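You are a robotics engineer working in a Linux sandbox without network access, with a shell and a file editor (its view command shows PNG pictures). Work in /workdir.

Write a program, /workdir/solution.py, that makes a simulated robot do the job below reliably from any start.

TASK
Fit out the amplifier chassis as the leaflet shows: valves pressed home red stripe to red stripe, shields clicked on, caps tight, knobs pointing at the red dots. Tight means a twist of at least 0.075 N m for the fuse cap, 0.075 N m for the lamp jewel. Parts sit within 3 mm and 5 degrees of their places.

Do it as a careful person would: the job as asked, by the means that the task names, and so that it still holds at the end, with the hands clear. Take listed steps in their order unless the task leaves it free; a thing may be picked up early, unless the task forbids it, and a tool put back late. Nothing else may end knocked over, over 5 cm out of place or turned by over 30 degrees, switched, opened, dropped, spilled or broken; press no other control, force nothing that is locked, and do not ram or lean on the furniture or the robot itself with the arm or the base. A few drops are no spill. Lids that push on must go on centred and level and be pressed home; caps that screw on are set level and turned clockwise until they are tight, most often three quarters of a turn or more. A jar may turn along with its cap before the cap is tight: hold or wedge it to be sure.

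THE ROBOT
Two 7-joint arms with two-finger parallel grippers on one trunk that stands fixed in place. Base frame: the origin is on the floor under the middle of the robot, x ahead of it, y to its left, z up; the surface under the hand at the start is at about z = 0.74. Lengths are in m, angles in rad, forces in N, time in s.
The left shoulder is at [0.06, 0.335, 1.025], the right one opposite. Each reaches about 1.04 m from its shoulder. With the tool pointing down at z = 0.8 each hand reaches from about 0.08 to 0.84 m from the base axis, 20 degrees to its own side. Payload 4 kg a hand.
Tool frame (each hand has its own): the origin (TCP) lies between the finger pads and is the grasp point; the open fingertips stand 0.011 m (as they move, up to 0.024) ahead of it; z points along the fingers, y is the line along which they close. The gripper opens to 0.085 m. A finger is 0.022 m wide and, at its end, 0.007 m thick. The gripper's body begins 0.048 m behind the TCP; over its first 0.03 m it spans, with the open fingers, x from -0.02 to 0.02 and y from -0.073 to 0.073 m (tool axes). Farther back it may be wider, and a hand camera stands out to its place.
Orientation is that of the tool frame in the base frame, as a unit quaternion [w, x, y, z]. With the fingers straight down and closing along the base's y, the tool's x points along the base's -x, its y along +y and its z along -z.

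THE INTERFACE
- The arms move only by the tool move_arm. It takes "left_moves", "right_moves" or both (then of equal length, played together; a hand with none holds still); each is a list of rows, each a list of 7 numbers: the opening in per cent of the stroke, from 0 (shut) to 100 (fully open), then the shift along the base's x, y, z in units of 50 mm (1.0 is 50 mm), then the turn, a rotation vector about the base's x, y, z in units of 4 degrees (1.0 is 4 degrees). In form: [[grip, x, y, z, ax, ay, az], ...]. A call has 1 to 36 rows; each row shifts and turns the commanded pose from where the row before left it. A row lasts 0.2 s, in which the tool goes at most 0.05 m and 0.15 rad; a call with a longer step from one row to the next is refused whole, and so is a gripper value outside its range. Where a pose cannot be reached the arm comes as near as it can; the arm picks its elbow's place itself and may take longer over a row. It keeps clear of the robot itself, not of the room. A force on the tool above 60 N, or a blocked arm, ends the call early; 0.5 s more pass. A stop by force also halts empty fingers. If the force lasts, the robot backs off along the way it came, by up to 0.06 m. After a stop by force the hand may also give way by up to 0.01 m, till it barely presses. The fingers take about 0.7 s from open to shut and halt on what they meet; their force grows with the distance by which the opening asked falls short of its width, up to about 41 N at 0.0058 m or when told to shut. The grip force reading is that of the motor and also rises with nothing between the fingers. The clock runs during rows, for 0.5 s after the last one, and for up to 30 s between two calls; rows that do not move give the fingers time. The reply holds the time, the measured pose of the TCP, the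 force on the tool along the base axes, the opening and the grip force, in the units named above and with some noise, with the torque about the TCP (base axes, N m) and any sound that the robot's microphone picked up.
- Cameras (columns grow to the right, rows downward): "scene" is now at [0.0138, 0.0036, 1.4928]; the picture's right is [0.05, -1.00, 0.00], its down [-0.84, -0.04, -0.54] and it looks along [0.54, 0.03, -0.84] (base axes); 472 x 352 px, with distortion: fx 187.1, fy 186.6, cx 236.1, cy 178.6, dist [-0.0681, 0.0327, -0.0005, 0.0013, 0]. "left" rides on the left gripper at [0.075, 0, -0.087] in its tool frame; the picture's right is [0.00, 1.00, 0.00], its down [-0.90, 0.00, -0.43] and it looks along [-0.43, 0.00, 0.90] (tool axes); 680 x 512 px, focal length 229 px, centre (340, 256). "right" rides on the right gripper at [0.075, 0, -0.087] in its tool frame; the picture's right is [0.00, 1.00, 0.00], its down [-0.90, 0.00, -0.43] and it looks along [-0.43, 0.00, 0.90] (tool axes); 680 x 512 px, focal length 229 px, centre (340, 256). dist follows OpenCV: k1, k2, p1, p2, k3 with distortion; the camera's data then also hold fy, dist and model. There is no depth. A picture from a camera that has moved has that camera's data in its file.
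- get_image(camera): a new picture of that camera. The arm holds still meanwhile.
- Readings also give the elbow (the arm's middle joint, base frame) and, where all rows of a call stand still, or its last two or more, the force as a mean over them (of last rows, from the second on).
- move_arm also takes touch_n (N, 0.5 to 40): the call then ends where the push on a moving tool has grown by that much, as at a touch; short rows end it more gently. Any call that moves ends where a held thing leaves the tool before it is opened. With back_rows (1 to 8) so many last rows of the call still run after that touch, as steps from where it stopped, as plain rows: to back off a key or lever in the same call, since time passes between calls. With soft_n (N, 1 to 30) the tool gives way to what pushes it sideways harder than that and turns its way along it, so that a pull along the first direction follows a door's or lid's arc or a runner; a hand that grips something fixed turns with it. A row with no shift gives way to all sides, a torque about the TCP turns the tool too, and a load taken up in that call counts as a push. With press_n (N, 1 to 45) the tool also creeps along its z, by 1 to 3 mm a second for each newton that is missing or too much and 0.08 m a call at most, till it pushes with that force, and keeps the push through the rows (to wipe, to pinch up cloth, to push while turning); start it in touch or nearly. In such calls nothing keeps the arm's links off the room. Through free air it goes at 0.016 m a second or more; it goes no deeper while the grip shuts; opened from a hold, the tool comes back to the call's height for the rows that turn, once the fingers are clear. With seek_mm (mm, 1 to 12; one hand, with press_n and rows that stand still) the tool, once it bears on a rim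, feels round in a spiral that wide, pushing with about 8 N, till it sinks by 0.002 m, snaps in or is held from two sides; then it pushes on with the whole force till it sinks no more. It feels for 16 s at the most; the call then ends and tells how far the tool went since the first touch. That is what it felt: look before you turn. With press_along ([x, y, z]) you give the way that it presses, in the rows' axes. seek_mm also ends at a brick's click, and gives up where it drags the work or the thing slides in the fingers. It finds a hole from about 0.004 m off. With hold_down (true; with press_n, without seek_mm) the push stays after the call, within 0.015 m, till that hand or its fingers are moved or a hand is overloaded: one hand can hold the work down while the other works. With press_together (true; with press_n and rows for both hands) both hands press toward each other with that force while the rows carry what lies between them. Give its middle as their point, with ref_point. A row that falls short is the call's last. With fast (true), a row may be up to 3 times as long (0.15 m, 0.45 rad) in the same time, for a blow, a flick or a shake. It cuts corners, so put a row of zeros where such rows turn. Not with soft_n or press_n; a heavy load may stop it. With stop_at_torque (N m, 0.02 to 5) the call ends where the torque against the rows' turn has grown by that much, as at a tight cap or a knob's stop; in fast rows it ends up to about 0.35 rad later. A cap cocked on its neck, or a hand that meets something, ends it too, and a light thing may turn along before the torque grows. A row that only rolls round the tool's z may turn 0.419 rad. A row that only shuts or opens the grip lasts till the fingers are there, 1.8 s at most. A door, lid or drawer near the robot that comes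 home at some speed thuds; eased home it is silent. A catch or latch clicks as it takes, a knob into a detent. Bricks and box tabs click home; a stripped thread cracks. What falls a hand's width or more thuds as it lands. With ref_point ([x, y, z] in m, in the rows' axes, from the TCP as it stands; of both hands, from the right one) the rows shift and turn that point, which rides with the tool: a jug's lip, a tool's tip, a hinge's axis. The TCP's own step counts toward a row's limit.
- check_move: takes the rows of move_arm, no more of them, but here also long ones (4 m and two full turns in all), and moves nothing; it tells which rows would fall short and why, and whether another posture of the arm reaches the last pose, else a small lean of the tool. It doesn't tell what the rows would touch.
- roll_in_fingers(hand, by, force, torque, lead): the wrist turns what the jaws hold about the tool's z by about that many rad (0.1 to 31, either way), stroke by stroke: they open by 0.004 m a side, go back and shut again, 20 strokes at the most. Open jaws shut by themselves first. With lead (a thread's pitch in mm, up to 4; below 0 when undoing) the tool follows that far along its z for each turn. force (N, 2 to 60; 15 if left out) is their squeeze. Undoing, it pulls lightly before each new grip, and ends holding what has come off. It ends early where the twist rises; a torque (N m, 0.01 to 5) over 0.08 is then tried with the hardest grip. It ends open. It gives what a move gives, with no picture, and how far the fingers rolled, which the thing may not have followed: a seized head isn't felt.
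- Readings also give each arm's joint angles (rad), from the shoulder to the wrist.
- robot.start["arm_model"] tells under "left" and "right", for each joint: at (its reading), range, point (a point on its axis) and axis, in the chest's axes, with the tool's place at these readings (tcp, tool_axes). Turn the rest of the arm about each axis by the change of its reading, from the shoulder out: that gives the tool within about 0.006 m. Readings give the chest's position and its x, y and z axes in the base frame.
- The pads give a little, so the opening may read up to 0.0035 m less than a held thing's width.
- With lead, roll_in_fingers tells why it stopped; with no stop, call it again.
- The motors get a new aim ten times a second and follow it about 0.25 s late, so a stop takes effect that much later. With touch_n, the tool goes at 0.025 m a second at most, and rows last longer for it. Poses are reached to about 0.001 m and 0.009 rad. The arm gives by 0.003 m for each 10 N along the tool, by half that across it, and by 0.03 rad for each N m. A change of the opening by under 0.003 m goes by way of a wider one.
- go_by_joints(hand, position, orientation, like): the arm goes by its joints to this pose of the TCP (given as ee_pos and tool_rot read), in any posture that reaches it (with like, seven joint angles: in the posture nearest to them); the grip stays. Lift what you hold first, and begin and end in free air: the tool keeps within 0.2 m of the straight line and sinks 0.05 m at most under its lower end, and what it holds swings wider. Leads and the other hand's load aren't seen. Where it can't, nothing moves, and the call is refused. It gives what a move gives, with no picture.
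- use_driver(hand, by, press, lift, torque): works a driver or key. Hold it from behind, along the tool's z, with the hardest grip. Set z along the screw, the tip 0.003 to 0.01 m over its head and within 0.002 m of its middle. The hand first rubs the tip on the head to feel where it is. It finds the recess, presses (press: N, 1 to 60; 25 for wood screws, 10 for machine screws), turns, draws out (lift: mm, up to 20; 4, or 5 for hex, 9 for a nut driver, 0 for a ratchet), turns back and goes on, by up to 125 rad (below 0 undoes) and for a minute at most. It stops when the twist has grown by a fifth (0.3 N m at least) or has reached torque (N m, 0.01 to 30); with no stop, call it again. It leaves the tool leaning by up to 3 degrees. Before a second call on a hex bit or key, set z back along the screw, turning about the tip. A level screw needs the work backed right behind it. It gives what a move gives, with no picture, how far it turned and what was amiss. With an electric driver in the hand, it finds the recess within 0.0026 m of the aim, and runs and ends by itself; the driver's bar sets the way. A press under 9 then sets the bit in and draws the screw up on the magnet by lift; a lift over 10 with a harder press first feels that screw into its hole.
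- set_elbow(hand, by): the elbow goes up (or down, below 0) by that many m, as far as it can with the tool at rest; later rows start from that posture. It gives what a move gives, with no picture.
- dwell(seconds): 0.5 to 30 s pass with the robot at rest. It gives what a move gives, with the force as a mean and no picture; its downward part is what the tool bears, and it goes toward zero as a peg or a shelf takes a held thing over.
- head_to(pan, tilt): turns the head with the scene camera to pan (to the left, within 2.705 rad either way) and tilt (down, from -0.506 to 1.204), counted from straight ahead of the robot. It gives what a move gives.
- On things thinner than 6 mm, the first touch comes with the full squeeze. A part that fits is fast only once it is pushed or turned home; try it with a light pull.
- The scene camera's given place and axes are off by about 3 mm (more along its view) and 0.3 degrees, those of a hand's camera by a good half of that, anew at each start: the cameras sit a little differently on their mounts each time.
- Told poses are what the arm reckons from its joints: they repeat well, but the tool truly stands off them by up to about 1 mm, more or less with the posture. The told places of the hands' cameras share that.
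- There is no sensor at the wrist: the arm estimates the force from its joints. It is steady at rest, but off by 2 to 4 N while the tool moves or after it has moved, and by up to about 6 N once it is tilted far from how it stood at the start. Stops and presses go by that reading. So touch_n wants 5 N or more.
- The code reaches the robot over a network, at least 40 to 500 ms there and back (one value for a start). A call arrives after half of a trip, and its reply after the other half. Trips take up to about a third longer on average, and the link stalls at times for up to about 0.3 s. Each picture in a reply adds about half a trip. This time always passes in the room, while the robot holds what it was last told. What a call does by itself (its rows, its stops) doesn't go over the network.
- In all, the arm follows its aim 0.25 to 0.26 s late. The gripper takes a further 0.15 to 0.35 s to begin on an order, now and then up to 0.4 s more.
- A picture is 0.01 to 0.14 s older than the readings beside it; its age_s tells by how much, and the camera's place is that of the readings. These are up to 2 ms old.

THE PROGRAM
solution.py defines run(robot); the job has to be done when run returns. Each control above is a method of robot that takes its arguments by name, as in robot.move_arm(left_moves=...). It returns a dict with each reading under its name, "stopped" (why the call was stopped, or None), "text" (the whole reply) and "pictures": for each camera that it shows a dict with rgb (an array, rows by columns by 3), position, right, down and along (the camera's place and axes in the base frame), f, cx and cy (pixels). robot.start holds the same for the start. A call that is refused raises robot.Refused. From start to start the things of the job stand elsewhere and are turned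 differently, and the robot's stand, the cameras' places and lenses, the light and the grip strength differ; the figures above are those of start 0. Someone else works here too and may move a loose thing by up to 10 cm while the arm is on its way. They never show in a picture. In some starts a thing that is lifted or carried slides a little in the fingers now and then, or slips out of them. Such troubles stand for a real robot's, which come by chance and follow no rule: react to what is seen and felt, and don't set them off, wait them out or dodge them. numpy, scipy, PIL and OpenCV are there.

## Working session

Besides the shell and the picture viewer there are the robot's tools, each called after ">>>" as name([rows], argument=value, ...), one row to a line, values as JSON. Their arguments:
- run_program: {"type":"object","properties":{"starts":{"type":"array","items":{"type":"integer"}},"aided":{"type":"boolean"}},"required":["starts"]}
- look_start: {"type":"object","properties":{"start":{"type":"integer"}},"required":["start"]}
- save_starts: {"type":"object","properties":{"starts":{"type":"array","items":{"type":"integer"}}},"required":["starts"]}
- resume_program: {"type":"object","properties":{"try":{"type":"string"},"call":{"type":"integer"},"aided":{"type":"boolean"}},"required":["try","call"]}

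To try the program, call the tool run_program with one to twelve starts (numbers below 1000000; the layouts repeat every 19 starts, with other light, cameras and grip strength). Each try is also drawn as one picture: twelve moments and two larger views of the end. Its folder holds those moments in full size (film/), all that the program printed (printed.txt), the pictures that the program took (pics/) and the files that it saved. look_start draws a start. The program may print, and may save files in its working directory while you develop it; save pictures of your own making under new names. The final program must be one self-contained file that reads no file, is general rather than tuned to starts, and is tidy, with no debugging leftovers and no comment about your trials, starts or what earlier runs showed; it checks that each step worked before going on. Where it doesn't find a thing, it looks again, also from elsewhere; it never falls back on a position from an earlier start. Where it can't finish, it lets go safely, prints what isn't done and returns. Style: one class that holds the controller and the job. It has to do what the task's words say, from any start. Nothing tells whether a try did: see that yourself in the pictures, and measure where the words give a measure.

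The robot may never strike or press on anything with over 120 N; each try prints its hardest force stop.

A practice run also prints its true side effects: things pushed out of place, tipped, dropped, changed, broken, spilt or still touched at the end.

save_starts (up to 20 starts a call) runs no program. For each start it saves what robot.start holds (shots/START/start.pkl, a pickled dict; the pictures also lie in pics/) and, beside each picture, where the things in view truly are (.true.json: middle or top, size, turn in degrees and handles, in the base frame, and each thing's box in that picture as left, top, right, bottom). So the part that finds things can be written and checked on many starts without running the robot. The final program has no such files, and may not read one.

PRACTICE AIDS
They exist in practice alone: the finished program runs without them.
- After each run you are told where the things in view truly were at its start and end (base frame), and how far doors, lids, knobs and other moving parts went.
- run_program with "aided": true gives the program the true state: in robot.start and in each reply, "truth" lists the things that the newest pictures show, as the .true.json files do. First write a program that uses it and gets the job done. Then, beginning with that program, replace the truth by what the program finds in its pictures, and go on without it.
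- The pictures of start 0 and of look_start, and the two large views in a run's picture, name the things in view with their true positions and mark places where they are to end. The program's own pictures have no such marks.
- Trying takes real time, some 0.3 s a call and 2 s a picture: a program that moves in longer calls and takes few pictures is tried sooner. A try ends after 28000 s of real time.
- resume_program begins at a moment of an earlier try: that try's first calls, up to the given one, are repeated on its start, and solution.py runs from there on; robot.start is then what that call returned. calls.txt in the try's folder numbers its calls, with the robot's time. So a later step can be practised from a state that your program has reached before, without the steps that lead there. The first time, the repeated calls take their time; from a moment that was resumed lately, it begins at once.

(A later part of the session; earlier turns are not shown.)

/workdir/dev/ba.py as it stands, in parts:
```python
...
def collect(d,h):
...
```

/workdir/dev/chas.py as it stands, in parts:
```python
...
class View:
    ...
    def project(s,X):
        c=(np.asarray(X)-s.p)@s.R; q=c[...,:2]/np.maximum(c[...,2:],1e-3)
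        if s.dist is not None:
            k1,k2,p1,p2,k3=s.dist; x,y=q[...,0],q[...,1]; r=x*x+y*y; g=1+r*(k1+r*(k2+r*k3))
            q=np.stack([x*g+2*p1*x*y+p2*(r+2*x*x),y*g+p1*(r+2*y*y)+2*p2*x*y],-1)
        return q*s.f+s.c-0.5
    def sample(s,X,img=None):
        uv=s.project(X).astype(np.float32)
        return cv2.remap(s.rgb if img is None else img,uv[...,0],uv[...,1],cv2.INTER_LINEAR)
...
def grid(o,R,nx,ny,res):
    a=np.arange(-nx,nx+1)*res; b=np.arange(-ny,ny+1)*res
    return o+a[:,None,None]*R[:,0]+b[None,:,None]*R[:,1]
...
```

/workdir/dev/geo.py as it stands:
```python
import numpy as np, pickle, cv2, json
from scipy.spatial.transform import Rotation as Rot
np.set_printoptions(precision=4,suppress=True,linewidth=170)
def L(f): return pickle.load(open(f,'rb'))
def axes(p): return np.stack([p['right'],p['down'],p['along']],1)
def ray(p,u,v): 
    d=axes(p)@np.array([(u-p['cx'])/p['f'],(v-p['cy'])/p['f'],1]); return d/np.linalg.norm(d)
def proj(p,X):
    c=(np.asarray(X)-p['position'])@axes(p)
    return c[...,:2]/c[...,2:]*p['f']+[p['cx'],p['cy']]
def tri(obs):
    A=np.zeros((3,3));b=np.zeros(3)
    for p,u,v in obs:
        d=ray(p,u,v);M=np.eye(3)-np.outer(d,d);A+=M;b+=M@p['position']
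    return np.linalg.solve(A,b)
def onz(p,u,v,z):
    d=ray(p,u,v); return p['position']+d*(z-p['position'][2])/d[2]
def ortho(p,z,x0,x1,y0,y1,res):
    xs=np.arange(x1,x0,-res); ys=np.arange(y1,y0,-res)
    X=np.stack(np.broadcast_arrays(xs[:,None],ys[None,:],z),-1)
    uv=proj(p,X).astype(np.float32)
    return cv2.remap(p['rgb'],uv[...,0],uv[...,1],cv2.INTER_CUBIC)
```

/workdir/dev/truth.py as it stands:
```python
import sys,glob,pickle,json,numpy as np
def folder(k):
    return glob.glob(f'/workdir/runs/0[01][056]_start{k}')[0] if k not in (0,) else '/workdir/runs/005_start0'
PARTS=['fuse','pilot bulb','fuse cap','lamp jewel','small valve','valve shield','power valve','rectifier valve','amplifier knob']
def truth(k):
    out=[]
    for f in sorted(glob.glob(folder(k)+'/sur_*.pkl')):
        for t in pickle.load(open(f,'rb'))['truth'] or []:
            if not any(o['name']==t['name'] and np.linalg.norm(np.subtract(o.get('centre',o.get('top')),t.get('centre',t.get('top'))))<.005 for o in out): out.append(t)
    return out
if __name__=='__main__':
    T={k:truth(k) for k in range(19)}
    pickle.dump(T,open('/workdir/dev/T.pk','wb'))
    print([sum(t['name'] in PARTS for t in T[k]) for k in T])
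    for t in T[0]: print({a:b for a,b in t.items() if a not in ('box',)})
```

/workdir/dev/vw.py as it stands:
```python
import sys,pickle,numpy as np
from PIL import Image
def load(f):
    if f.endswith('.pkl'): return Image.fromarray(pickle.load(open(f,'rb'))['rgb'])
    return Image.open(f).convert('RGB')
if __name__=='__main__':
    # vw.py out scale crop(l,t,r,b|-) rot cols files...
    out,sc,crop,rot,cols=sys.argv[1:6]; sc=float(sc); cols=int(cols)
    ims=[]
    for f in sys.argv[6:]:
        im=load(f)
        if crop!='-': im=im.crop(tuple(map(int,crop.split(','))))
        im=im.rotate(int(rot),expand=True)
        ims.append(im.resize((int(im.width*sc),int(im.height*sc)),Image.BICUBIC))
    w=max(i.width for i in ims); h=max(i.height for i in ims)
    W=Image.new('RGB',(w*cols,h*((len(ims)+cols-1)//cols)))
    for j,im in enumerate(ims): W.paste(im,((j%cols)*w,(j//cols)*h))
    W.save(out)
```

```bash
cd /workdir; cat dev/e3.py; cat dev/e8.py; cat dev/e9.py; ls runs; ls runs/005_start0 | head -80; python3 -c "
import pickle
T=pickle.load(open('dev/T.pk','rb'))
for t in T[0]: print({a:b for a,b in t.items() if a not in ('box',)})
"
```

```text
import sys; sys.path.insert(0,'/workdir/dev')
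from base import *
def run(robot):
    b=B(robot)
    o=coarse(View(robot.start['pictures']['scene']))[1]; o[2]=0
    pickle.dump(o,open('origin.pk','wb'))
    def lo(h,p,yaw):
        az=np.degrees(np.arctan2(SG[h]*p[1]-.335,p[0]-.06))
        return SG[h]*max(yaw,az+10)
    b.go('right',[0.35,-0.45,1.05],-60)
    for h in SG:
        g=SG[h]
        b.go(h,o+[-.03,0,1.0],0)
        for k,(x,y,yaw) in enumerate([(-.02,0,0),(-.02,0,90),(-.02,0,180),(-.02,.07,0),(-.02,-.07,0)]):
            b.go(h,o+[x,g*y,.885],g*yaw,settle=2); b.pic(h,f'cal_{h}{k}')
        for k,l in enumerate([(.45,0,0),(-.45,0,0),(0,-.4,0)]):
            b.go(h,o+[-.02,0,.885],0,lean=l,settle=2); b.pic(h,f'cal_{h}{k+5}')
        b.go(h,o+[-.05,0,.92],0)
        for k,(x,y,yaw) in enumerate([(-.08,0,0),(-.08,.1,0),(-.08,.2,0),(.04,.2,0),(.04,.3,0),(-.08,.3,0),(-.15,.33,90),(-.05,.33,90),(.05,.33,90),(.13,.32,90),(.05,.42,90),(-.1,.42,90),(-.1,.24,270),(.05,.24,270)]):
            p=o+[x,g*y,.92]
            b.go(h,p,lo(h,p,yaw)); b.pic(h,f'sur_{h}{k}')
        b.go(h,[0.35,g*0.45,1.05],g*200)
    
    b.pic('scene','scene')
import sys; sys.path.insert(0,'/workdir/dev')
from base import *
def near(p,name,T):
    t=[x for x in tr(p,name) if np.hypot(x[0][0]-T[0],x[0][1]-T[1])<.02]; print('     truth',t)
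def run(robot):
    b=B(robot); C=pickle.load(open('/workdir/dev/C0.pk','rb'))
    h='left'; o=C[h][1]; b.grip[h]=pct(.029)
    b.show(h,'start'); print(tr(b.pic(h,'x'),'small valve'))
    b.last=robot.dwell(seconds=.5); b.cmd={k:b.pose(k) for k in SG}; b.show(h,'dwell'); print(tr(b.pic(h,'x'),'small valve'))
    # turn a seated valve
    T=o+(0,.08,0); name='small valve'
    b.go(h,[T[0],T[1],.93],30); b.go(h,[T[0],T[1],.8586],step=.02); b.hold(h,pct(.017),2); b.show(h,'grip'); b.extra()
    for d in (-6,-6,6,6,10,10):
        b.go(h,None,b.split(h,b.cmd[h][1])[1]+d); b.show(h,'turn'); b.extra(); near(b.pic(h,'x'),name,T)
    b.go(h,None,24); b.show(h,'turn'); b.extra(); near(b.pic(h,'x'),name,T)
    for k in range(4):
        b.by(h,[0,0,.002],settle=3); b.show(h,'pull'); b.extra(); near(b.pic(h,'x'),name,T)
    b.by(h,[0,0,.01]); 
    for err in (40,15):
        b.go(h,[T[0],T[1],.872],24+err); b.go(h,[T[0],T[1],.856],step=.002,touch_n=6); b.show(h,f'touch{err}'); b.extra(); near(b.pic(h,'x'),name,T)
        b.hold(h,n=5,press_n=15); b.show(h,'press'); b.extra(); near(b.pic(h,'x'),name,T)
        b.go(h,[T[0],T[1],.872],step=.005); b.extra()
    b.go(h,[T[0],T[1],.872],24); b.go(h,[T[0],T[1],.856],step=.002,touch_n=6); b.hold(h,n=5,press_n=15); b.show(h,'press'); b.extra(); near(b.pic(h,'x'),name,T)
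    b.hold(h,pct(.03),2); b.by(h,[0,0,.08]); b.go(h,[.35,.45,1.05],60)
    h='right'; o=C[h][1]
    for name,xy,yaw,gy,foot,top,d,tgt,err in [('amplifier knob',(.422,-.249),-169,-79,.74,.757,.021,(-.058,.072,0),-40),('amplifier knob',(.534,-.195),-132,-42,.74,.757,.021,(-.058,.026,0),0)]:
        ztip=top-.011; n=f'kn{tgt[1]}_'
        b.go(h,[*b.cmd[h][0][:2],.94]); b.go(h,[*xy,.94],gy,grip=pct(d+.008)); b.go(h,[*xy,top+.034]); b.pic(h,n+'0')
        b.go(h,[*xy,ztip+.024],step=.02); b.pic(h,n+'1'); b.show(h,'at')
        b.hold(h,pct(d-.004),2); b.show(h,'grip')
        b.by(h,[0,0,.03],step=.01); b.show(h,'lift'); b.extra(); b.pic(h,n+'3')
        L=ztip+.024-foot
        b.go(h,[*xy,.94]); T=o+tgt; py=gy-90-yaw+err
        b.go(h,[T[0],T[1],.94],py); b.go(h,T+[0,0,L+.017]); b.show(h,'hover'); print(T,L); near(b.pic(h,n+'4'),name,T)
        b.go(h,T+[0,0,L-.004],step=.002,touch_n=6); b.show(h,'touch'); b.extra(); near(b.pic(h,n+'5'),name,T)
        for f in (10,16):
            b.move(h,[[b.grip[h],0,0,0,0,0,0]]*5,press_n=f); b.show(h,f'press{f}'); b.extra(); near(b.pic(h,n+'6'),name,T)
        if err:
            for y in (-20,0):
                b.go(h,None,y); b.show(h,'turn'); b.extra(); near(b.pic(h,'x'),name,T)
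            b.move(h,[[b.grip[h],0,0,0,0,0,0]]*5,press_n=12); b.show(h,f'press'); b.extra(); near(b.pic(h,n+'6'),name,T)
        b.hold(h,pct(d+.008),2); b.show(h,'open'); b.by(h,[0,0,.06],step=.015); b.extra(); near(b.pic(h,n+'7'),name,T)
    T=o+(-.058,-.122,0); name='fuse cap'
    b.go(h,[T[0],T[1],.9],-60,grip=pct(.027)); b.go(h,[T[0],T[1],.841],step=.02)
    for k in range(4):
        b.last=robot.roll_in_fingers(hand=h,by=12,force=15,torque=.1,lead=1.); b.show(h,'roll'); b.extra(); near(b.pic(h,'x'),name,T)
        if 'rose' in b.last['text']: break
import sys; sys.path.insert(0,'/workdir/dev')
from base import *
from truth import PARTS
W={'fuse cap':.018,'lamp jewel':.021,'amplifier knob':.021,'valve shield':.028,'small valve':.021,'power valve':.0285,'rectifier valve':.036,'pilot bulb':.01,'fuse':.006}
D={'fuse cap':.013,'lamp jewel':.018,'amplifier knob':.013,'valve shield':.024,'small valve':.024,'power valve':.028,'rectifier valve':.03,'pilot bulb':.011,'fuse':.009}
def run(robot):
    b=B(robot); TT=pickle.load(open('/workdir/dev/T.pk','rb'))
    t0=[t for t in robot.start['truth'] if t['name']=='fuse cap'][0]['centre']
    k=min(TT,key=lambda k:min(np.linalg.norm(np.subtract(t['centre'],t0)) for t in TT[k] if t['name']=='fuse cap'))
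    o=coarse(View(robot.start['pictures']['scene']))[1]; o[2]=0
    P=[t for t in TT[k] if t['name'] in PARTS]; print('layout',k,o)
    def look(h,t,tag,n):
        p=b.pic(h,f'{n}_{tag}'); tcp,R=b.pose(h); c=[x for x in p['truth'] if x['name']==t['name']]
        ref=np.array(t['centre']) if tag in('far','near','at') else tcp
        if not c: print('  ',tag,'unseen'); return
        x=min(c,key=lambda x:np.linalg.norm(np.array(x['centre'])-ref))
        print('  ',tag,b.last['clock'],np.round((np.array(x['centre'])-tcp)@R*1000).astype(int),x['yaw'],x['tilt'],b.last[h+'_gripper_width'],b.last[h+'_grasp_force'],(b.last['stopped'] or '')[:90],[l for l in b.last['text'].split('\n') if 'heard' in l] or '')
        for x in p['truth']:
            if x['name'] in PARTS and x['centre'][2]<.8 and x['name']!=t['name'] and min([np.linalg.norm(np.subtract(x['centre'],q['centre'])) for q in P if q['name']==x['name']])>.006: print('      OTHER',x['name'],x['centre'],x['tilt'])
        return min(c,key=lambda x:np.linalg.norm(np.array(x['centre'])-ref))
    b.go('left',[0.35,0.45,1.05],60)
    for h in ('right','left'):
        g=SG[h]
        L=[t for t in P if t['tilt']<3 and (t['centre'][1]-o[1])*g>0 and t['name']!='fuse']
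        L.sort(key=lambda t:-t['centre'][2])
        for n,t in enumerate(L[:6]):
            c=np.array(t['centre']); top=t['foot_top_z'][1]; w=W[t['name']]; n=f'{h}{n}'
            obs=[(np.array(q['centre'][:2]),.02) for q in P if q is not t and q['foot_top_z'][1]>top-.02]+[(np.array([np.clip(c[0],o[0]-.085,o[0]+.095),np.clip(c[1],o[1]-.16,o[1]+.16)]),0),(np.array([max(c[0],o[0]+.13),np.clip(c[1],o[1]-.21,o[1]+.21)]),0)]
            az=np.degrees(np.arctan2(c[1]-g*.335,c[0]-.06))
            def cl(y):
                e=np.array([-np.sin(np.radians(y)),np.cos(np.radians(y))]); return min(np.linalg.norm(c[:2]+s*e-q)-r for q,r in obs for s in(-.045,-.02,.02,.045))
            y=max([y for y in range(-90,91,10) if g*(y-az)>15],key=cl)
            if cl(y)<.016: continue
            print(t['name'],c)
            b.go(h,[*b.cmd[h][0][:2],.95]); b.go(h,[c[0],c[1],.95],y,grip=pct(w+.009)); x=look(h,t,'far',n)
            for tag,z in(('near',top+.04),('at',top-D[t['name']]+.024)):
                if x is not None and np.linalg.norm(np.array(x['centre'])-c)>.003: break
                b.go(h,[c[0],c[1],z],step=.02); x=look(h,t,tag,n)
            if x is None or np.linalg.norm(np.array(x['centre'])-c)>.003:
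                print('   MOVED',x); b.go(h,[c[0],c[1],.95]); 
                if x: t['centre']=x['centre']
                continue
            b.hold(h,pct(w-.004),2); look(h,t,'grip',n)
            b.go(h,[c[0],c[1],.93],step=.025); look(h,t,'up',n)
            b.go(h,[o[0]-.05,o[1],.93]); look(h,t,'over',n)
            b.go(h,[c[0],c[1],.93]); look(h,t,'back',n)
            b.go(h,[c[0],c[1],z+.012],step=.025); b.go(h,[c[0],c[1],z],step=.004,touch_n=5); b.hold(h,pct(w+.009),2); look(h,t,'down',n)
        b.go(h,[*b.cmd[h][0][:2],.98]); b.go(h,[0.35,g*0.45,1.05],g*60)
    for h,r in(('left','right'),('right','left')):
        g=SG[h]
        for yaw in (90,270):
            b.go(h,[.45,g*.25,1.0],g*yaw); b.go(h,[.5,0,1.0],g*yaw,lean=[-g*np.pi/2,0,0]); b.show(h,f'give{yaw}'); print(b.last[h+'_joint angles'],b.last[h+'_elbow'])
            b.go(r,[.5,0,1.12],-g*90,grip=40); b.go(r,[.5,0,1.04]); b.show(r,'take'); b.pic(r,f'ho{h}{yaw}'); b.go(r,[.5,0,1.12]); b.go(r,[0.35,-g*0.45,1.05],-g*60)
            b.go(h,[.45,g*.25,1.0],g*yaw)
        b.go(h,[0.35,g*0.45,1.05],g*60)
002_start5
003_start0
004_start0
005_start0
005_start1
005_start2
005_start3
006_start10
006_start11
006_start4
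006_start5
006_start6
006_start7
006_start8
006_start9
007_start0
008_start0
009_start0
010_start12
010_start13
010_start14
010_start15
010_start16
010_start17
010_start18
011_start0
012_start0
013_start19
013_start20
013_start21
013_start22
013_start23
013_start24
013_start25
013_start26
013_start27
013_start28
013_start29
013_start30
014_start0
014_start19
cal_left0.pkl
cal_left1.pkl
cal_left2.pkl
cal_left3.pkl
cal_left4.pkl
cal_right0.pkl
cal_right1.pkl
cal_right2.pkl
cal_right3.pkl
cal_right4.pkl
calls.txt
film
film.png
origin.pk
pics
printed.txt
scene.pkl
solution.py
sur_left0.pkl
sur_left1.pkl
sur_left10.pkl
sur_left11.pkl
sur_left12.pkl
sur_left13.pkl
sur_left2.pkl
sur_left3.pkl
sur_left4.pkl
sur_left5.pkl
sur_left6.pkl
sur_left7.pkl
sur_left8.pkl
sur_left9.pkl
sur_right0.pkl
sur_right1.pkl
sur_right10.pkl
sur_right11.pkl
sur_right12.pkl
sur_right13.pkl
sur_right2.pkl
sur_right3.pkl
sur_right4.pkl
sur_right5.pkl
sur_right6.pkl
sur_right7.pkl
sur_right8.pkl
sur_right9.pkl
{'name': 'fuse', 'centre': [0.36, 0.288, 0.76], 'size': [0.006, 0.006, 0.032], 'yaw': -96.0, 'tilt': 0, 'foot_top_z': [0.744, 0.776]}
{'name': 'pilot bulb', 'centre': [0.331, 0.006, 0.753], 'size': [0.01, 0.01, 0.027], 'yaw': -172.0, 'tilt': 0, 'foot_top_z': [0.74, 0.767]}
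{'name': 'fuse cap', 'centre': [0.329, -0.244, 0.749], 'size': [0.018, 0.018, 0.018], 'yaw': -155.0, 'tilt': 0, 'foot_top_z': [0.74, 0.758]}
{'name': 'lamp jewel', 'centre': [0.387, -0.133, 0.751], 'size': [0.021, 0.021, 0.022], 'yaw': 12.0, 'tilt': 0, 'foot_top_z': [0.74, 0.762]}
{'name': 'small valve', 'centre': [0.471, 0.223, 0.782], 'size': [0.021, 0.021, 0.058], 'yaw': -131.0, 'tilt': 0, 'foot_top_z': [0.753, 0.811]}
{'name': 'small valve', 'centre': [0.419, 0.281, 0.782], 'size': [0.021, 0.021, 0.058], 'yaw': -36.0, 'tilt': 0, 'foot_top_z': [0.753, 0.811]}
{'name': 'small valve', 'centre': [0.413, 0.23, 0.782], 'size': [0.021, 0.021, 0.058], 'yaw': -76.0, 'tilt': 0, 'foot_top_z': [0.753, 0.811]}
{'name': 'valve shield', 'centre': [0.728, -0.268, 0.773], 'size': [0.028, 0.028, 0.067], 'yaw': -94.0, 'tilt': 0, 'foot_top_z': [0.74, 0.807]}
{'name': 'valve shield', 'centre': [0.617, -0.303, 0.773], 'size': [0.028, 0.028, 0.067], 'yaw': 28.0, 'tilt': 0, 'foot_top_z': [0.74, 0.807]}
{'name': 'valve shield', 'centre': [0.612, -0.249, 0.773], 'size': [0.028, 0.028, 0.067], 'yaw': 105.0, 'tilt': 0, 'foot_top_z': [0.74, 0.807]}
{'name': 'power valve', 'centre': [0.65, 0.306, 0.781], 'size': [0.031, 0.031, 0.082], 'yaw': -165.0, 'tilt': 0, 'foot_top_z': [0.74, 0.822]}
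{'name': 'power valve', 'centre': [0.528, 0.217, 0.787], 'size': [0.031, 0.031, 0.082], 'yaw': -151.0, 'tilt': 0, 'foot_top_z': [0.746, 0.828]}
{'name': 'rectifier valve', 'centre': [0.476, 0.275, 0.794], 'size': [0.036, 0.036, 0.096], 'yaw': -71.0, 'tilt': 0, 'foot_top_z': [0.746, 0.842]}
{'name': 'amplifier knob', 'centre': [0.489, -0.204, 0.748], 'size': [0.021, 0.021, 0.017], 'yaw': -55.0, 'tilt': 0, 'foot_top_z': [0.74, 0.757]}
{'name': 'amplifier knob', 'centre': [0.534, -0.195, 0.748], 'size': [0.021, 0.021, 0.017], 'yaw': -132.0, 'tilt': 0, 'foot_top_z': [0.74, 0.757]}
{'name': 'amplifier knob', 'centre': [0.422, -0.249, 0.748], 'size': [0.021, 0.021, 0.017], 'yaw': -169.0, 'tilt': 0, 'foot_top_z': [0.74, 0.757]}
{'name': 'amplifier knob', 'centre': [0.4, -0.175, 0.748], 'size': [0.021, 0.021, 0.017], 'yaw': 20.0, 'tilt': 0, 'foot_top_z': [0.74, 0.757]}
{'name': 'brass gear', 'centre': [0.554, -0.405, 0.744], 'size': [0.024, 0.023, 0.008], 'yaw': -90.0, 'tilt': 0, 'foot_top_z': [0.74, 0.748]}
{'name': 'brass gear', 'centre': [0.61, -0.405, 0.744], 'size': [0.024, 0.023, 0.008], 'yaw': -90.0, 'tilt': 0, 'foot_top_z': [0.74, 0.748]}
{'name': 'brass gear', 'centre': [0.442, -0.405, 0.744], 'size': [0.024, 0.023, 0.008], 'yaw': -90.0, 'tilt': 0, 'foot_top_z': [0.74, 0.748]}
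{'name': 'tuning button', 'centre': [0.377, -0.445, 0.744], 'size': [0.027, 0.009, 0.027], 'yaw': -102.0, 'tilt': 90, 'foot_top_z': [0.74, 0.749]}
{'name': 'black thumb nut', 'centre': [0.554, -0.35, 0.745], 'size': [0.018, 0.018, 0.01], 'yaw': -90.0, 'tilt': 0, 'foot_top_z': [0.74, 0.75]}
```

```bash
cd /workdir; python3 dev/vw.py v/a.png 0.75 - 0 3 runs/005_start2/sur_left{0,2,4,6,8,10,12}.pkl runs/005_start2/sur_right{3,8}.pkl
```

```text
(no output)
```

View /workdir/v/a.png

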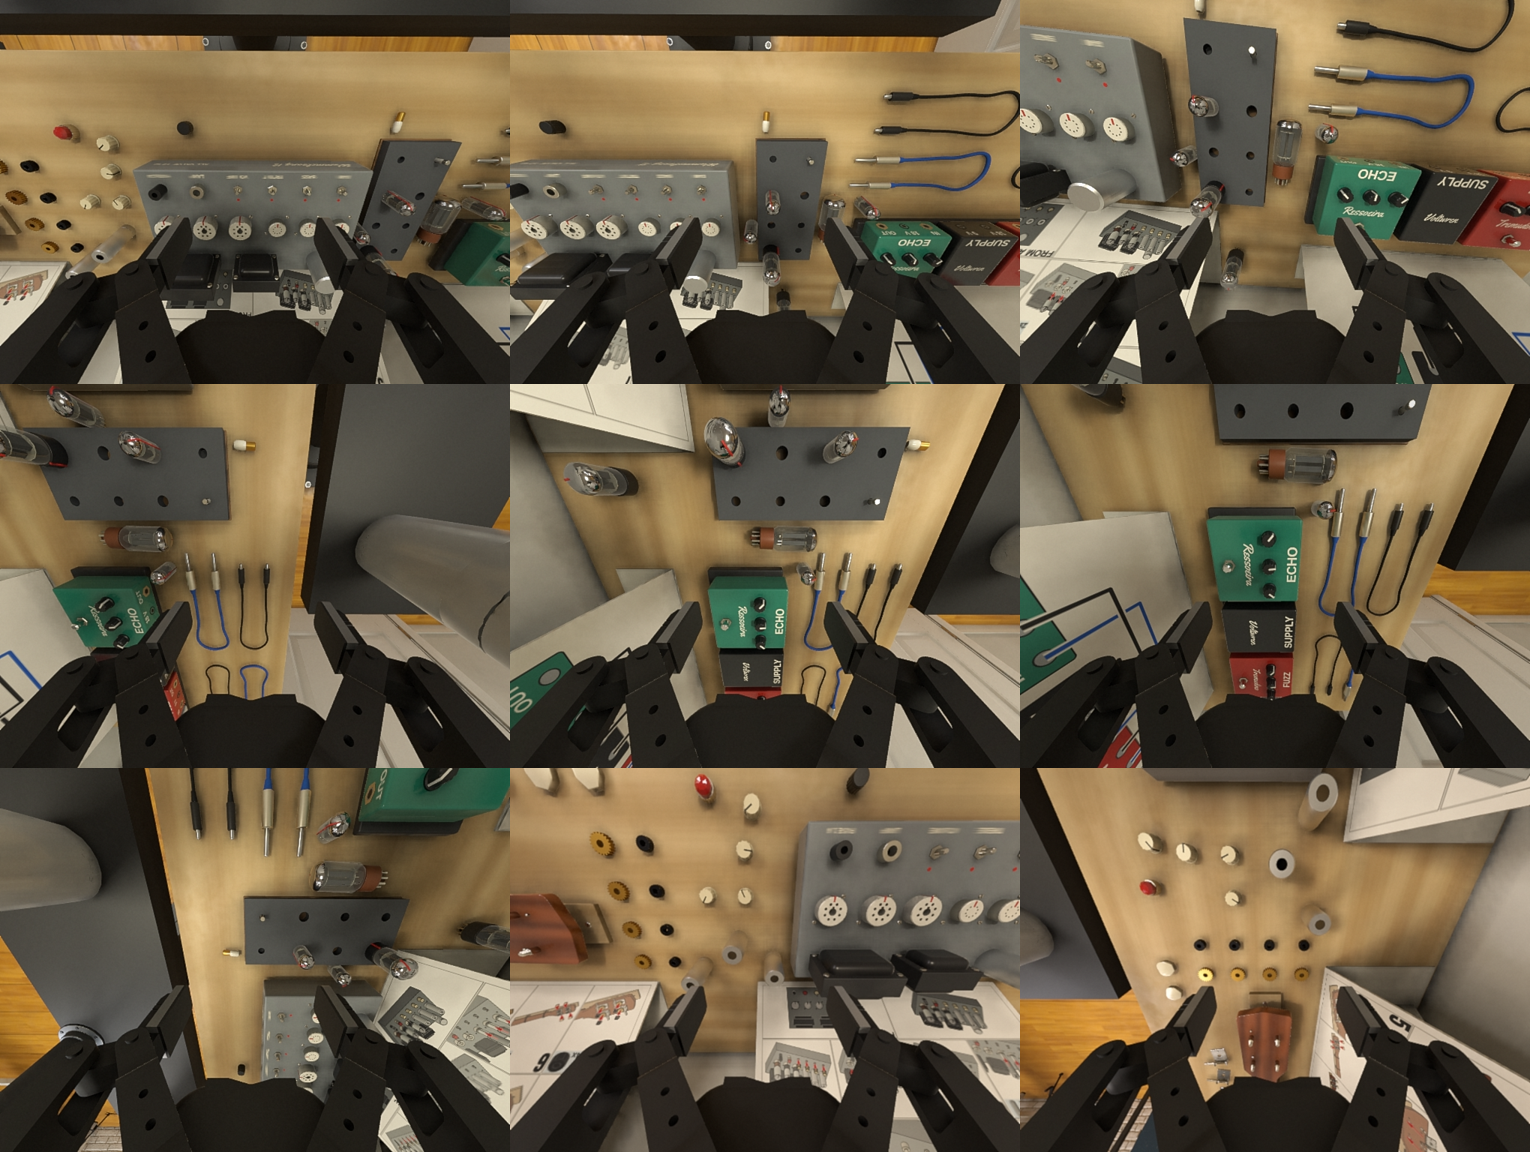

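```bash
cd /workdir; cat > dev/data.py <<'E'
import sys,glob,pickle,os,numpy as np
sys.path.insert(0,'/workdir/dev')
from geo import L
from chas import *
from truth import folder,PARTS
import ba
from scipy.optimize import least_squares
def calib():
    C={}
    for k in range(19):
        d=folder(k); C[k]={}
        for h in ('left','right'):
            o,V,obs=ba.collect(d,h)
            x=least_squares(ba.res,np.zeros(10),args=(o,V,obs,ba.G),loss='soft_l1',f_scale=.3,x_scale=1e-3).x
            C[k][h]=(x[:6],o+x[6:9])
        print(k,C[k]['left'][1]*1000,C[k]['right'][1]*1000)
    pickle.dump(C,open('/workdir/dev/C.pk','wb'))
if __name__=='__main__': calib()
E
time python3 dev/data.py
```

```text
0 [514.35   0.14 797.46] [514.62  -0.06 794.79]
1 [515.26  49.08 800.03] [515.05  48.46 796.9 ]
2 [415.58  -0.52 799.47] [414.97  -0.75 797.13]
3 [465.02 -49.47 794.77] [465.41 -49.51 800.  ]
4 [464.33  -1.09 796.14] [465.13  -0.18 796.25]
5 [515.7    0.   797.01] [514.81  -0.34 795.56]
6 [465.77  -0.78 797.62] [466.01   0.05 795.87]
7 [465.72   0.7  797.31] [466.52  -0.19 796.14]
8 [415.   -51.1  797.93] [414.69 -50.94 796.38]
9 [514.24  -0.52 797.47] [514.64   0.4  796.31]
10 [516.1   -0.88 797.62] [515.29  -0.48 795.99]
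11 [463.94 -50.13 796.77] [464.13 -50.29 796.38]
12 [464.36 -99.77 797.24] [464.83 -99.92 796.07]
13 [514.94   0.36 797.35] [514.85   0.5  796.04]
14 [515.58  99.86 796.83] [515.15  99.32 795.82]
15 [465.54  -0.36 796.88] [465.51  -0.67 796.04]
16 [515.6  100.46 796.8 ] [514.82 100.41 796.05]
17 [615.5    1.4  796.92] [615.39  -0.03 796.13]
18 [664.02 -50.18 797.04] [664.   -50.3  796.15]
real	0m18.702s
user	0m17.306s
sys	0m0.329s
```

```bash
cd /workdir; cat > dev/sheet.py <<'E'
import sys; sys.path.insert(0,'/workdir/dev')
from data import *
from PIL import Image
C=L('dev/C.pk'); T=L('dev/T.pk')
def views(k): return [View(L(f'{folder(k)}/sur_{h}{i}.pkl'),C[k][h][0]) for h in ('left','right') for i in range(14)]
if __name__=='__main__':
    rows=[]
    for k,name,j in eval(sys.argv[1]):
        t=[t for t in T[k] if t['name']==name]; t.sort(key=lambda t:-t['tilt']); t=t[j]; c=np.array(t['centre'])
        V=[v for v in views(k) if 40<v.project(c)[0]<640 and 30<v.project(c)[1]<300]
        V.sort(key=lambda v:np.linalg.norm(v.p-c)); row=[]
        for v in V[:8]:
            u=v.project(c); n=int(max(t['size'])*.7*229/((c-v.p)@v.R[:,2]))+8
            im=cv2.getRectSubPix(v.rgb,(2*n,2*n),tuple(map(float,u)))
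            row.append(cv2.resize(im,(180,180),interpolation=cv2.INTER_CUBIC))
        row+= [np.zeros((180,180,3))]*(8-len(row)); rows.append(np.hstack(row))
    Image.fromarray(np.clip(np.vstack(rows),0,255).astype('uint8')).save('v/a.png')
E
python3 dev/sheet.py "[(0,'small valve',0),(8,'small valve',0),(12,'small valve',0),(4,'valve shield',0),(9,'valve shield',1),(6,'power valve',0),(14,'rectifier valve',0),(7,'pilot bulb',0)]"
```

```text
(no output)
```

View /workdir/v/a.png

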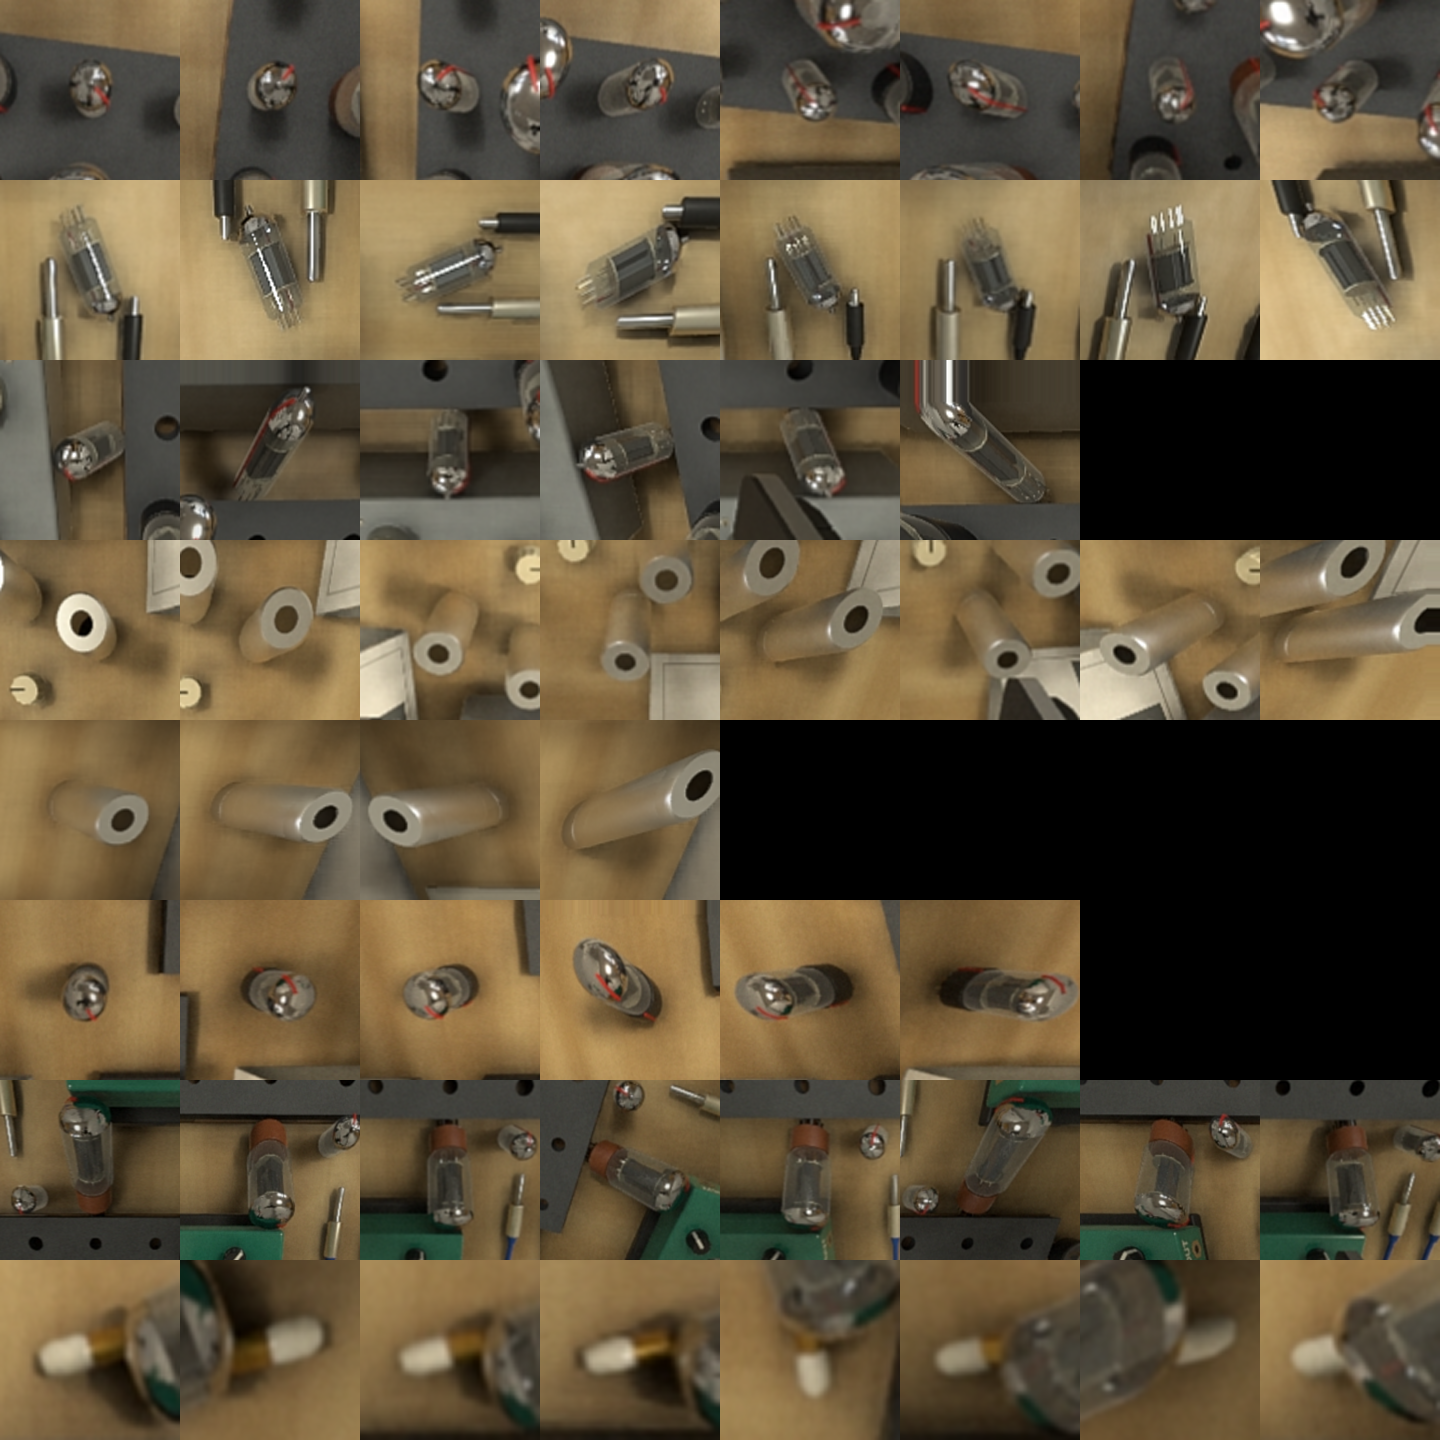

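```bash
cd /workdir; cat > dev/prof.py <<'E'
import sys; sys.path.insert(0,'/workdir/dev')
from sheet import *
# side views of upright parts rectified on the plane through the axis facing the camera
def best(name,n):
    out=[]
    for k in range(4,19):
        V=views(k)
        for t in T[k]:
            if t['name']==name and t['tilt']<1 and (t['foot_top_z'][0]<.7415 or name=='fuse'):
                c=np.array(t['centre'])
                for v in V:
                    u=v.project(c); d=c-v.p; el=np.degrees(np.arctan2(-d[2],np.hypot(d[0],d[1])))
                    if 20<u[0]<660 and 20<u[1]<290:
                        px=np.linalg.norm(v.project(c+[0,0,.001])-u); sh=np.abs(cv2.Laplacian(v.rgb[:280,:,1],cv2.CV_32F)).mean()
                        a=d/np.linalg.norm(d); e=np.cross(a,[0,0,1]); e/=np.linalg.norm(e); Lh=t['size'][2]
                        res=Lh*1.4/300; g=c+np.arange(150,-150,-1)[:,None,None]*res*np.array([0,0,1])+np.arange(-90,90)[None,:,None]*res*e
                        out.append((px*np.cos(np.radians(el))*sh**.5,k,el,cv2.remap(v.rgb,*np.moveaxis(v.project(g).astype('f4'),-1,0),cv2.INTER_CUBIC)))
    out.sort(key=lambda x:-x[0]); r=[];seen=[]
    for o in out:
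        if o[1] not in seen:
            seen.append(o[1]); im=o[3].copy(); cv2.putText(im,'%d el%d'%o[1:3],(2,14),0,.5,(255,255,255)); r.append(im)
    r=r[:n]; return np.hstack(r+[np.zeros_like(r[0])]*(n-len(r)))
a=np.vstack([np.hstack([best(x,4),best(y,4)]) for x,y in [('fuse','pilot bulb'),('fuse cap','lamp jewel'),('amplifier knob','valve shield'),('small valve','power valve')]])
Image.fromarray(np.clip(a,0,255).astype('uint8')).save('v/a.png')
E
time python3 dev/prof.py
```

```text
real	0m9.275s
user	0m7.883s
sys	0m1.125s
```

View /workdir/v/a.png

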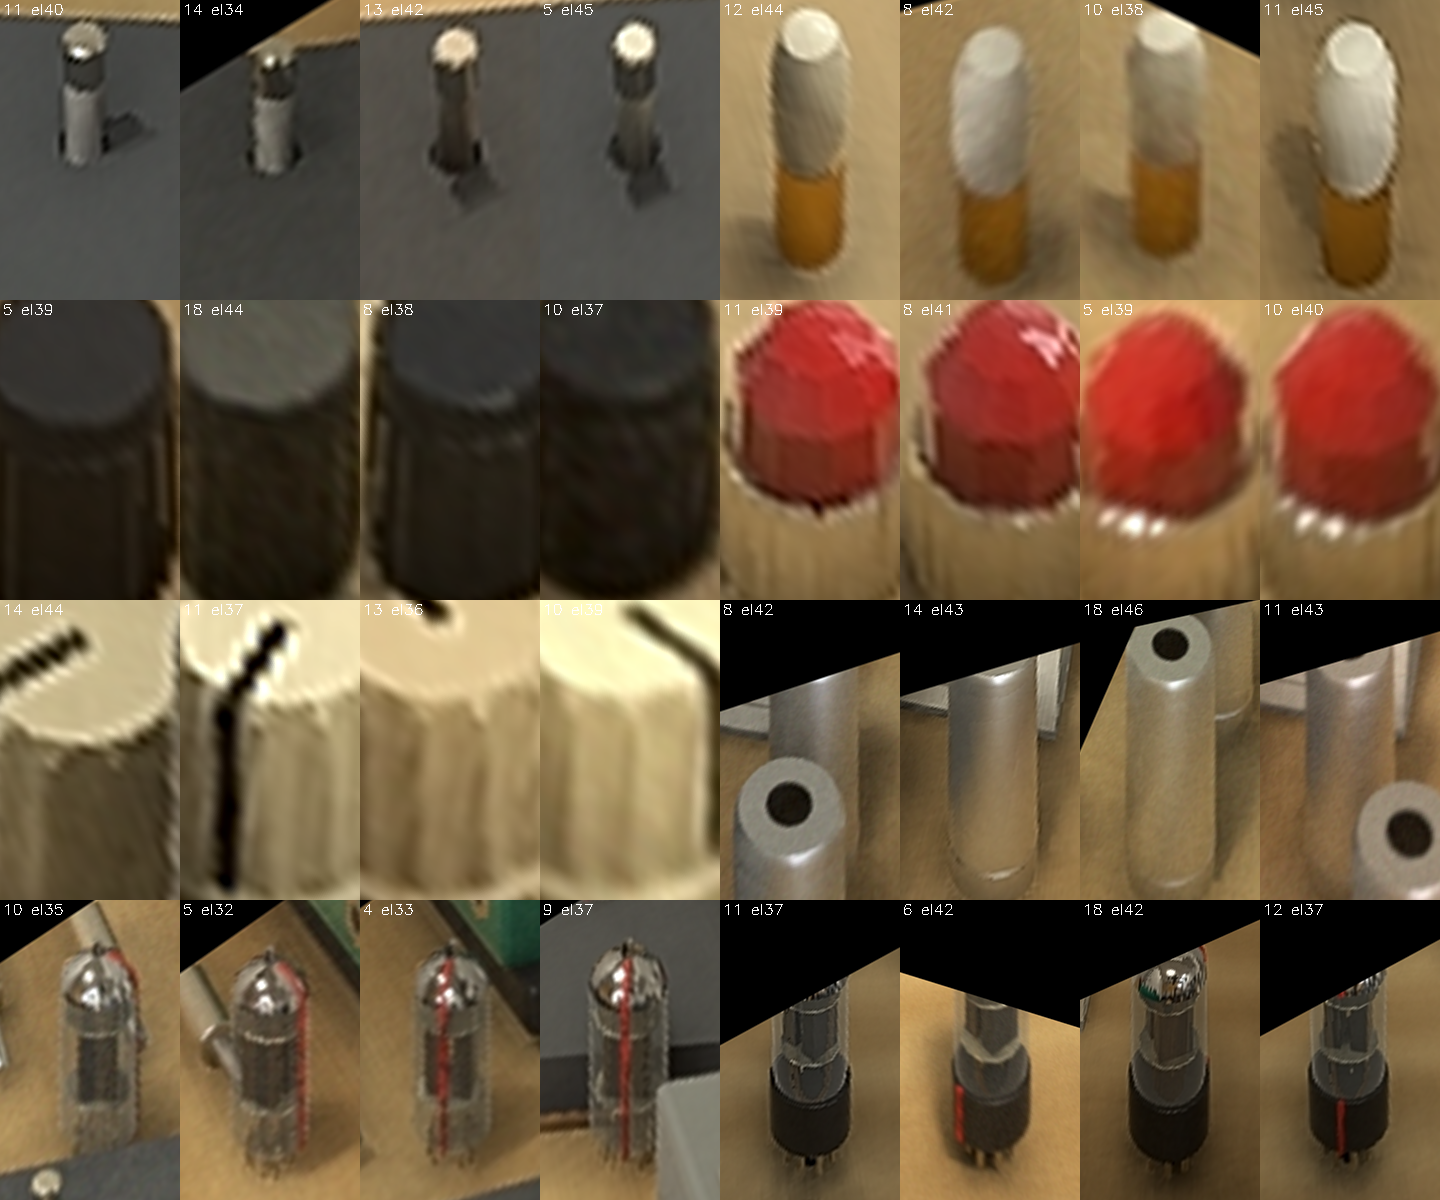

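```bash
cd /workdir; cat > dev/col.py <<'E'
import sys; sys.path.insert(0,'/workdir/dev')
from sheet import *
np.set_printoptions(precision=2,suppress=True,linewidth=200)
def lab(c):
    l=np.log(np.asarray(c)+6.); return np.stack([l.mean(-1),l[...,0]-l[...,1],l[...,1]-l[...,2]],-1)
for k in range(0,19):
    V=views(k); o=C[k]['left'][1]
    for h in (0,1):
        B=[];Ch=[]
        for v in V[14*h:14*h+14]:
            g=grid(np.array([o[0]-.04,o[1],.74]),np.eye(3),15,36,.01).reshape(-1,3); g=g[(abs(g[:,1]-o[1])>.2)|(g[:,0]<o[0]-.11)]
            u=v.project(g); ok=(u[:,0]>5)&(u[:,0]<675)&(u[:,1]>5)&(u[:,1]<270)
            c=lab(v.sample(g[ok][None])[0]); c=c[c[:,2]>np.percentile(c[:,2],40)]; B.append(np.median(c,0))
            g=grid(np.array([o[0]-.03,o[1],.7965]),np.eye(3),4,14,.01).reshape(-1,3); u=v.project(g); ok=(u[:,0]>5)&(u[:,0]<675)&(u[:,1]>5)&(u[:,1]<270)
            if ok.sum()>60: Ch.append(np.median(lab(v.sample(g[ok][None])[0]),0)-B[-1])
        print(k,h,'bench',np.mean(B,0),np.std(B,0),'chassis-bench',np.mean(Ch,0),np.std(Ch,0))
E
python3 dev/col.py
```

```text
0 0 bench [4.81 0.18 0.39] [0.09 0.01 0.01] chassis-bench [-0.09 -0.18 -0.32] [0.07 0.01 0.01]
0 1 bench [4.81 0.19 0.42] [0.06 0.01 0.02] chassis-bench [-0.13 -0.18 -0.33] [0.02 0.01 0.01]
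1 0 bench [4.73 0.23 0.44] [0.08 0.01 0.01] chassis-bench [-0.02 -0.18 -0.32] [0.11 0.01 0.01]
1 1 bench [4.88 0.19 0.42] [0.06 0.01 0.02] chassis-bench [-0.1  -0.18 -0.33] [0.02 0.01 0.01]
2 0 bench [4.91 0.18 0.39] [0.08 0.01 0.03] chassis-bench [-0.11 -0.17 -0.31] [0.09 0.01 0.03]
2 1 bench [4.97 0.22 0.41] [0.05 0.01 0.02] chassis-bench [-0.19 -0.18 -0.32] [0.03 0.   0.01]
3 0 bench [4.77 0.22 0.43] [0.1  0.01 0.02] chassis-bench [-0.11 -0.17 -0.31] [0.1  0.01 0.02]
3 1 bench [4.89 0.19 0.42] [0.07 0.01 0.02] chassis-bench [-0.16 -0.18 -0.33] [0.02 0.   0.01]
4 0 bench [4.78 0.22 0.42] [0.08 0.01 0.02] chassis-bench [-0.07 -0.17 -0.31] [0.13 0.01 0.03]
4 1 bench [4.91 0.2  0.43] [0.05 0.01 0.02] chassis-bench [-0.22 -0.18 -0.33] [0.04 0.01 0.01]
5 0 bench [4.9  0.18 0.39] [0.06 0.01 0.01] chassis-bench [-0.08 -0.18 -0.32] [0.06 0.01 0.01]
5 1 bench [5.01 0.22 0.44] [0.05 0.01 0.02] chassis-bench [-0.14 -0.18 -0.33] [0.03 0.01 0.01]
6 0 bench [4.93 0.21 0.44] [0.07 0.01 0.02] chassis-bench [-0.14 -0.17 -0.32] [0.06 0.01 0.01]
6 1 bench [4.96 0.22 0.43] [0.07 0.01 0.02] chassis-bench [-0.18 -0.18 -0.33] [0.04 0.01 0.01]
7 0 bench [4.87 0.2  0.41] [0.06 0.01 0.02] chassis-bench [-0.13 -0.17 -0.31] [0.07 0.01 0.02]
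7 1 bench [4.94 0.17 0.41] [0.05 0.01 0.02] chassis-bench [-0.21 -0.18 -0.33] [0.03 0.01 0.01]
8 0 bench [4.92 0.14 0.35] [0.05 0.01 0.02] chassis-bench [-0.16 -0.17 -0.31] [0.08 0.01 0.02]
8 1 bench [4.88 0.17 0.37] [0.05 0.01 0.02] chassis-bench [-0.2  -0.18 -0.32] [0.03 0.   0.01]
9 0 bench [4.72 0.21 0.41] [0.11 0.01 0.02] chassis-bench [-0.04 -0.17 -0.31] [0.09 0.01 0.02]
9 1 bench [4.9  0.2  0.43] [0.07 0.01 0.02] chassis-bench [-0.15 -0.18 -0.33] [0.03 0.   0.01]
10 0 bench [4.91 0.17 0.39] [0.1  0.01 0.02] chassis-bench [-0.05 -0.17 -0.31] [0.07 0.01 0.02]
10 1 bench [4.97 0.18 0.42] [0.04 0.01 0.02] chassis-bench [-0.12 -0.18 -0.33] [0.03 0.   0.01]
11 0 bench [4.89 0.16 0.36] [0.08 0.01 0.01] chassis-bench [-0.11 -0.17 -0.31] [0.09 0.01 0.01]
11 1 bench [4.89 0.24 0.42] [0.04 0.01 0.02] chassis-bench [-0.22 -0.18 -0.32] [0.03 0.   0.01]
12 0 bench [4.94 0.17 0.39] [0.04 0.01 0.02] chassis-bench [-0.13 -0.17 -0.31] [0.02 0.01 0.02]
12 1 bench [4.91 0.2  0.39] [0.07 0.01 0.02] chassis-bench [-0.17 -0.18 -0.32] [0.03 0.   0.01]
13 0 bench [4.86 0.21 0.42] [0.06 0.01 0.02] chassis-bench [-0.12 -0.17 -0.32] [0.05 0.01 0.01]
13 1 bench [4.84 0.25 0.44] [0.06 0.01 0.02] chassis-bench [-0.13 -0.18 -0.33] [0.03 0.01 0.01]
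14 0 bench [4.69 0.18 0.42] [0.09 0.   0.01] chassis-bench [-0.02 -0.18 -0.32] [0.15 0.   0.01]
14 1 bench [4.86 0.19 0.42] [0.06 0.01 0.01] chassis-bench [-0.13 -0.19 -0.33] [0.02 0.   0.01]
15 0 bench [4.78 0.19 0.41] [0.05 0.01 0.02] chassis-bench [-0.12 -0.18 -0.32] [0.07 0.01 0.01]
15 1 bench [4.86 0.19 0.41] [0.04 0.01 0.02] chassis-bench [-0.18 -0.19 -0.33] [0.02 0.01 0.01]
16 0 bench [4.77 0.21 0.42] [0.12 0.   0.01] chassis-bench [ 0.03 -0.19 -0.32] [0.14 0.   0.01]
16 1 bench [4.78 0.22 0.44] [0.05 0.01 0.02] chassis-bench [-0.1  -0.18 -0.33] [0.02 0.01 0.01]
17 0 bench [5.   0.19 0.39] [0.08 0.01 0.02] chassis-bench [-0.1  -0.17 -0.31] [0.07 0.01 0.02]
17 1 bench [4.92 0.16 0.4 ] [0.06 0.01 0.02] chassis-bench [-0.14 -0.18 -0.33] [0.03 0.   0.01]
18 0 bench [4.86 0.2  0.43] [0.1  0.01 0.02] chassis-bench [-0.11 -0.17 -0.31] [0.11 0.01 0.02]
18 1 bench [4.96 0.17 0.43] [0.06 0.01 0.02] chassis-bench [-0.15 -0.18 -0.32] [0.03 0.   0.  ]
```

```bash
cd /workdir; cat > dev/mos.py <<'E'
import sys; sys.path.insert(0,'/workdir/dev')
from sheet import *
def mosaic(k,z,res=.001,xr=(-.25,.35),yr=(-.6,.6)):
    V=views(k); o=C[k]['left'][1]
    xs=np.arange(xr[1],xr[0],-res); ys=np.arange(yr[1],yr[0],-res)
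    X=np.stack(np.broadcast_arrays(o[0]+xs[:,None],o[1]+ys[None],z),-1)
    best=np.full(X.shape[:2],9.); out=np.zeros(X.shape,np.float32)
    for v in V:
        u=v.project(X); ok=(u[...,0]>2)&(u[...,0]<677)&(u[...,1]>2)&((u[...,1]<280)|((abs(u[...,0]-340)<80)&(u[...,1]<400)))&((X-v.p)@v.R[:,2]>.02)
        d=np.hypot(*(X-v.p)[...,:2].transpose(2,0,1)); m=ok&(d<best); best[m]=d[m]; out[m]=v.sample(X)[m]
    for x in np.arange(-.2,.35,.1): i=int((xr[1]-x)/res); out[i,::4]=255; cv2.putText(out,'%.1f'%x,(0,i),0,.4,(255,255,0))
    for y in np.arange(-.5,.6,.1): i=int((yr[1]-y)/res); out[::4,i]=255; cv2.putText(out,'%.1f'%y,(i,10),0,.4,(255,255,0))
    return out
if __name__=='__main__':
    Image.fromarray(np.clip(np.vstack([mosaic(k,z) for k,z in eval(sys.argv[1])]),0,255).astype('uint8')).save('v/a.png')
E
python3 dev/mos.py "[(5,.74),(17,.785)]"; python3 -c "
import pickle,numpy as np
T=pickle.load(open('dev/T.pk','rb'));C=pickle.load(open('dev/C.pk','rb'))
import sys;sys.path.insert(0,'dev')
from truth import PARTS
import glob,json
for k in (5,17):
  o=C[k]['left'][1]
  for f in glob.glob(f'shots/{k}/pics/*scene.true.json'):
    J=json.load(open(f)); J=J if isinstance(J,list) else J.get('things',J)
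    for t in J:
      if t['name'] not in PARTS: print(k,t)
  for t in T[k]:
    if t['name'] not in PARTS: print(k,t['name'],np.round((np.array(t.get('centre',t.get('top')))-[o[0],o[1],0])*1000),t['size'])
"
```

```text
(no output)
```

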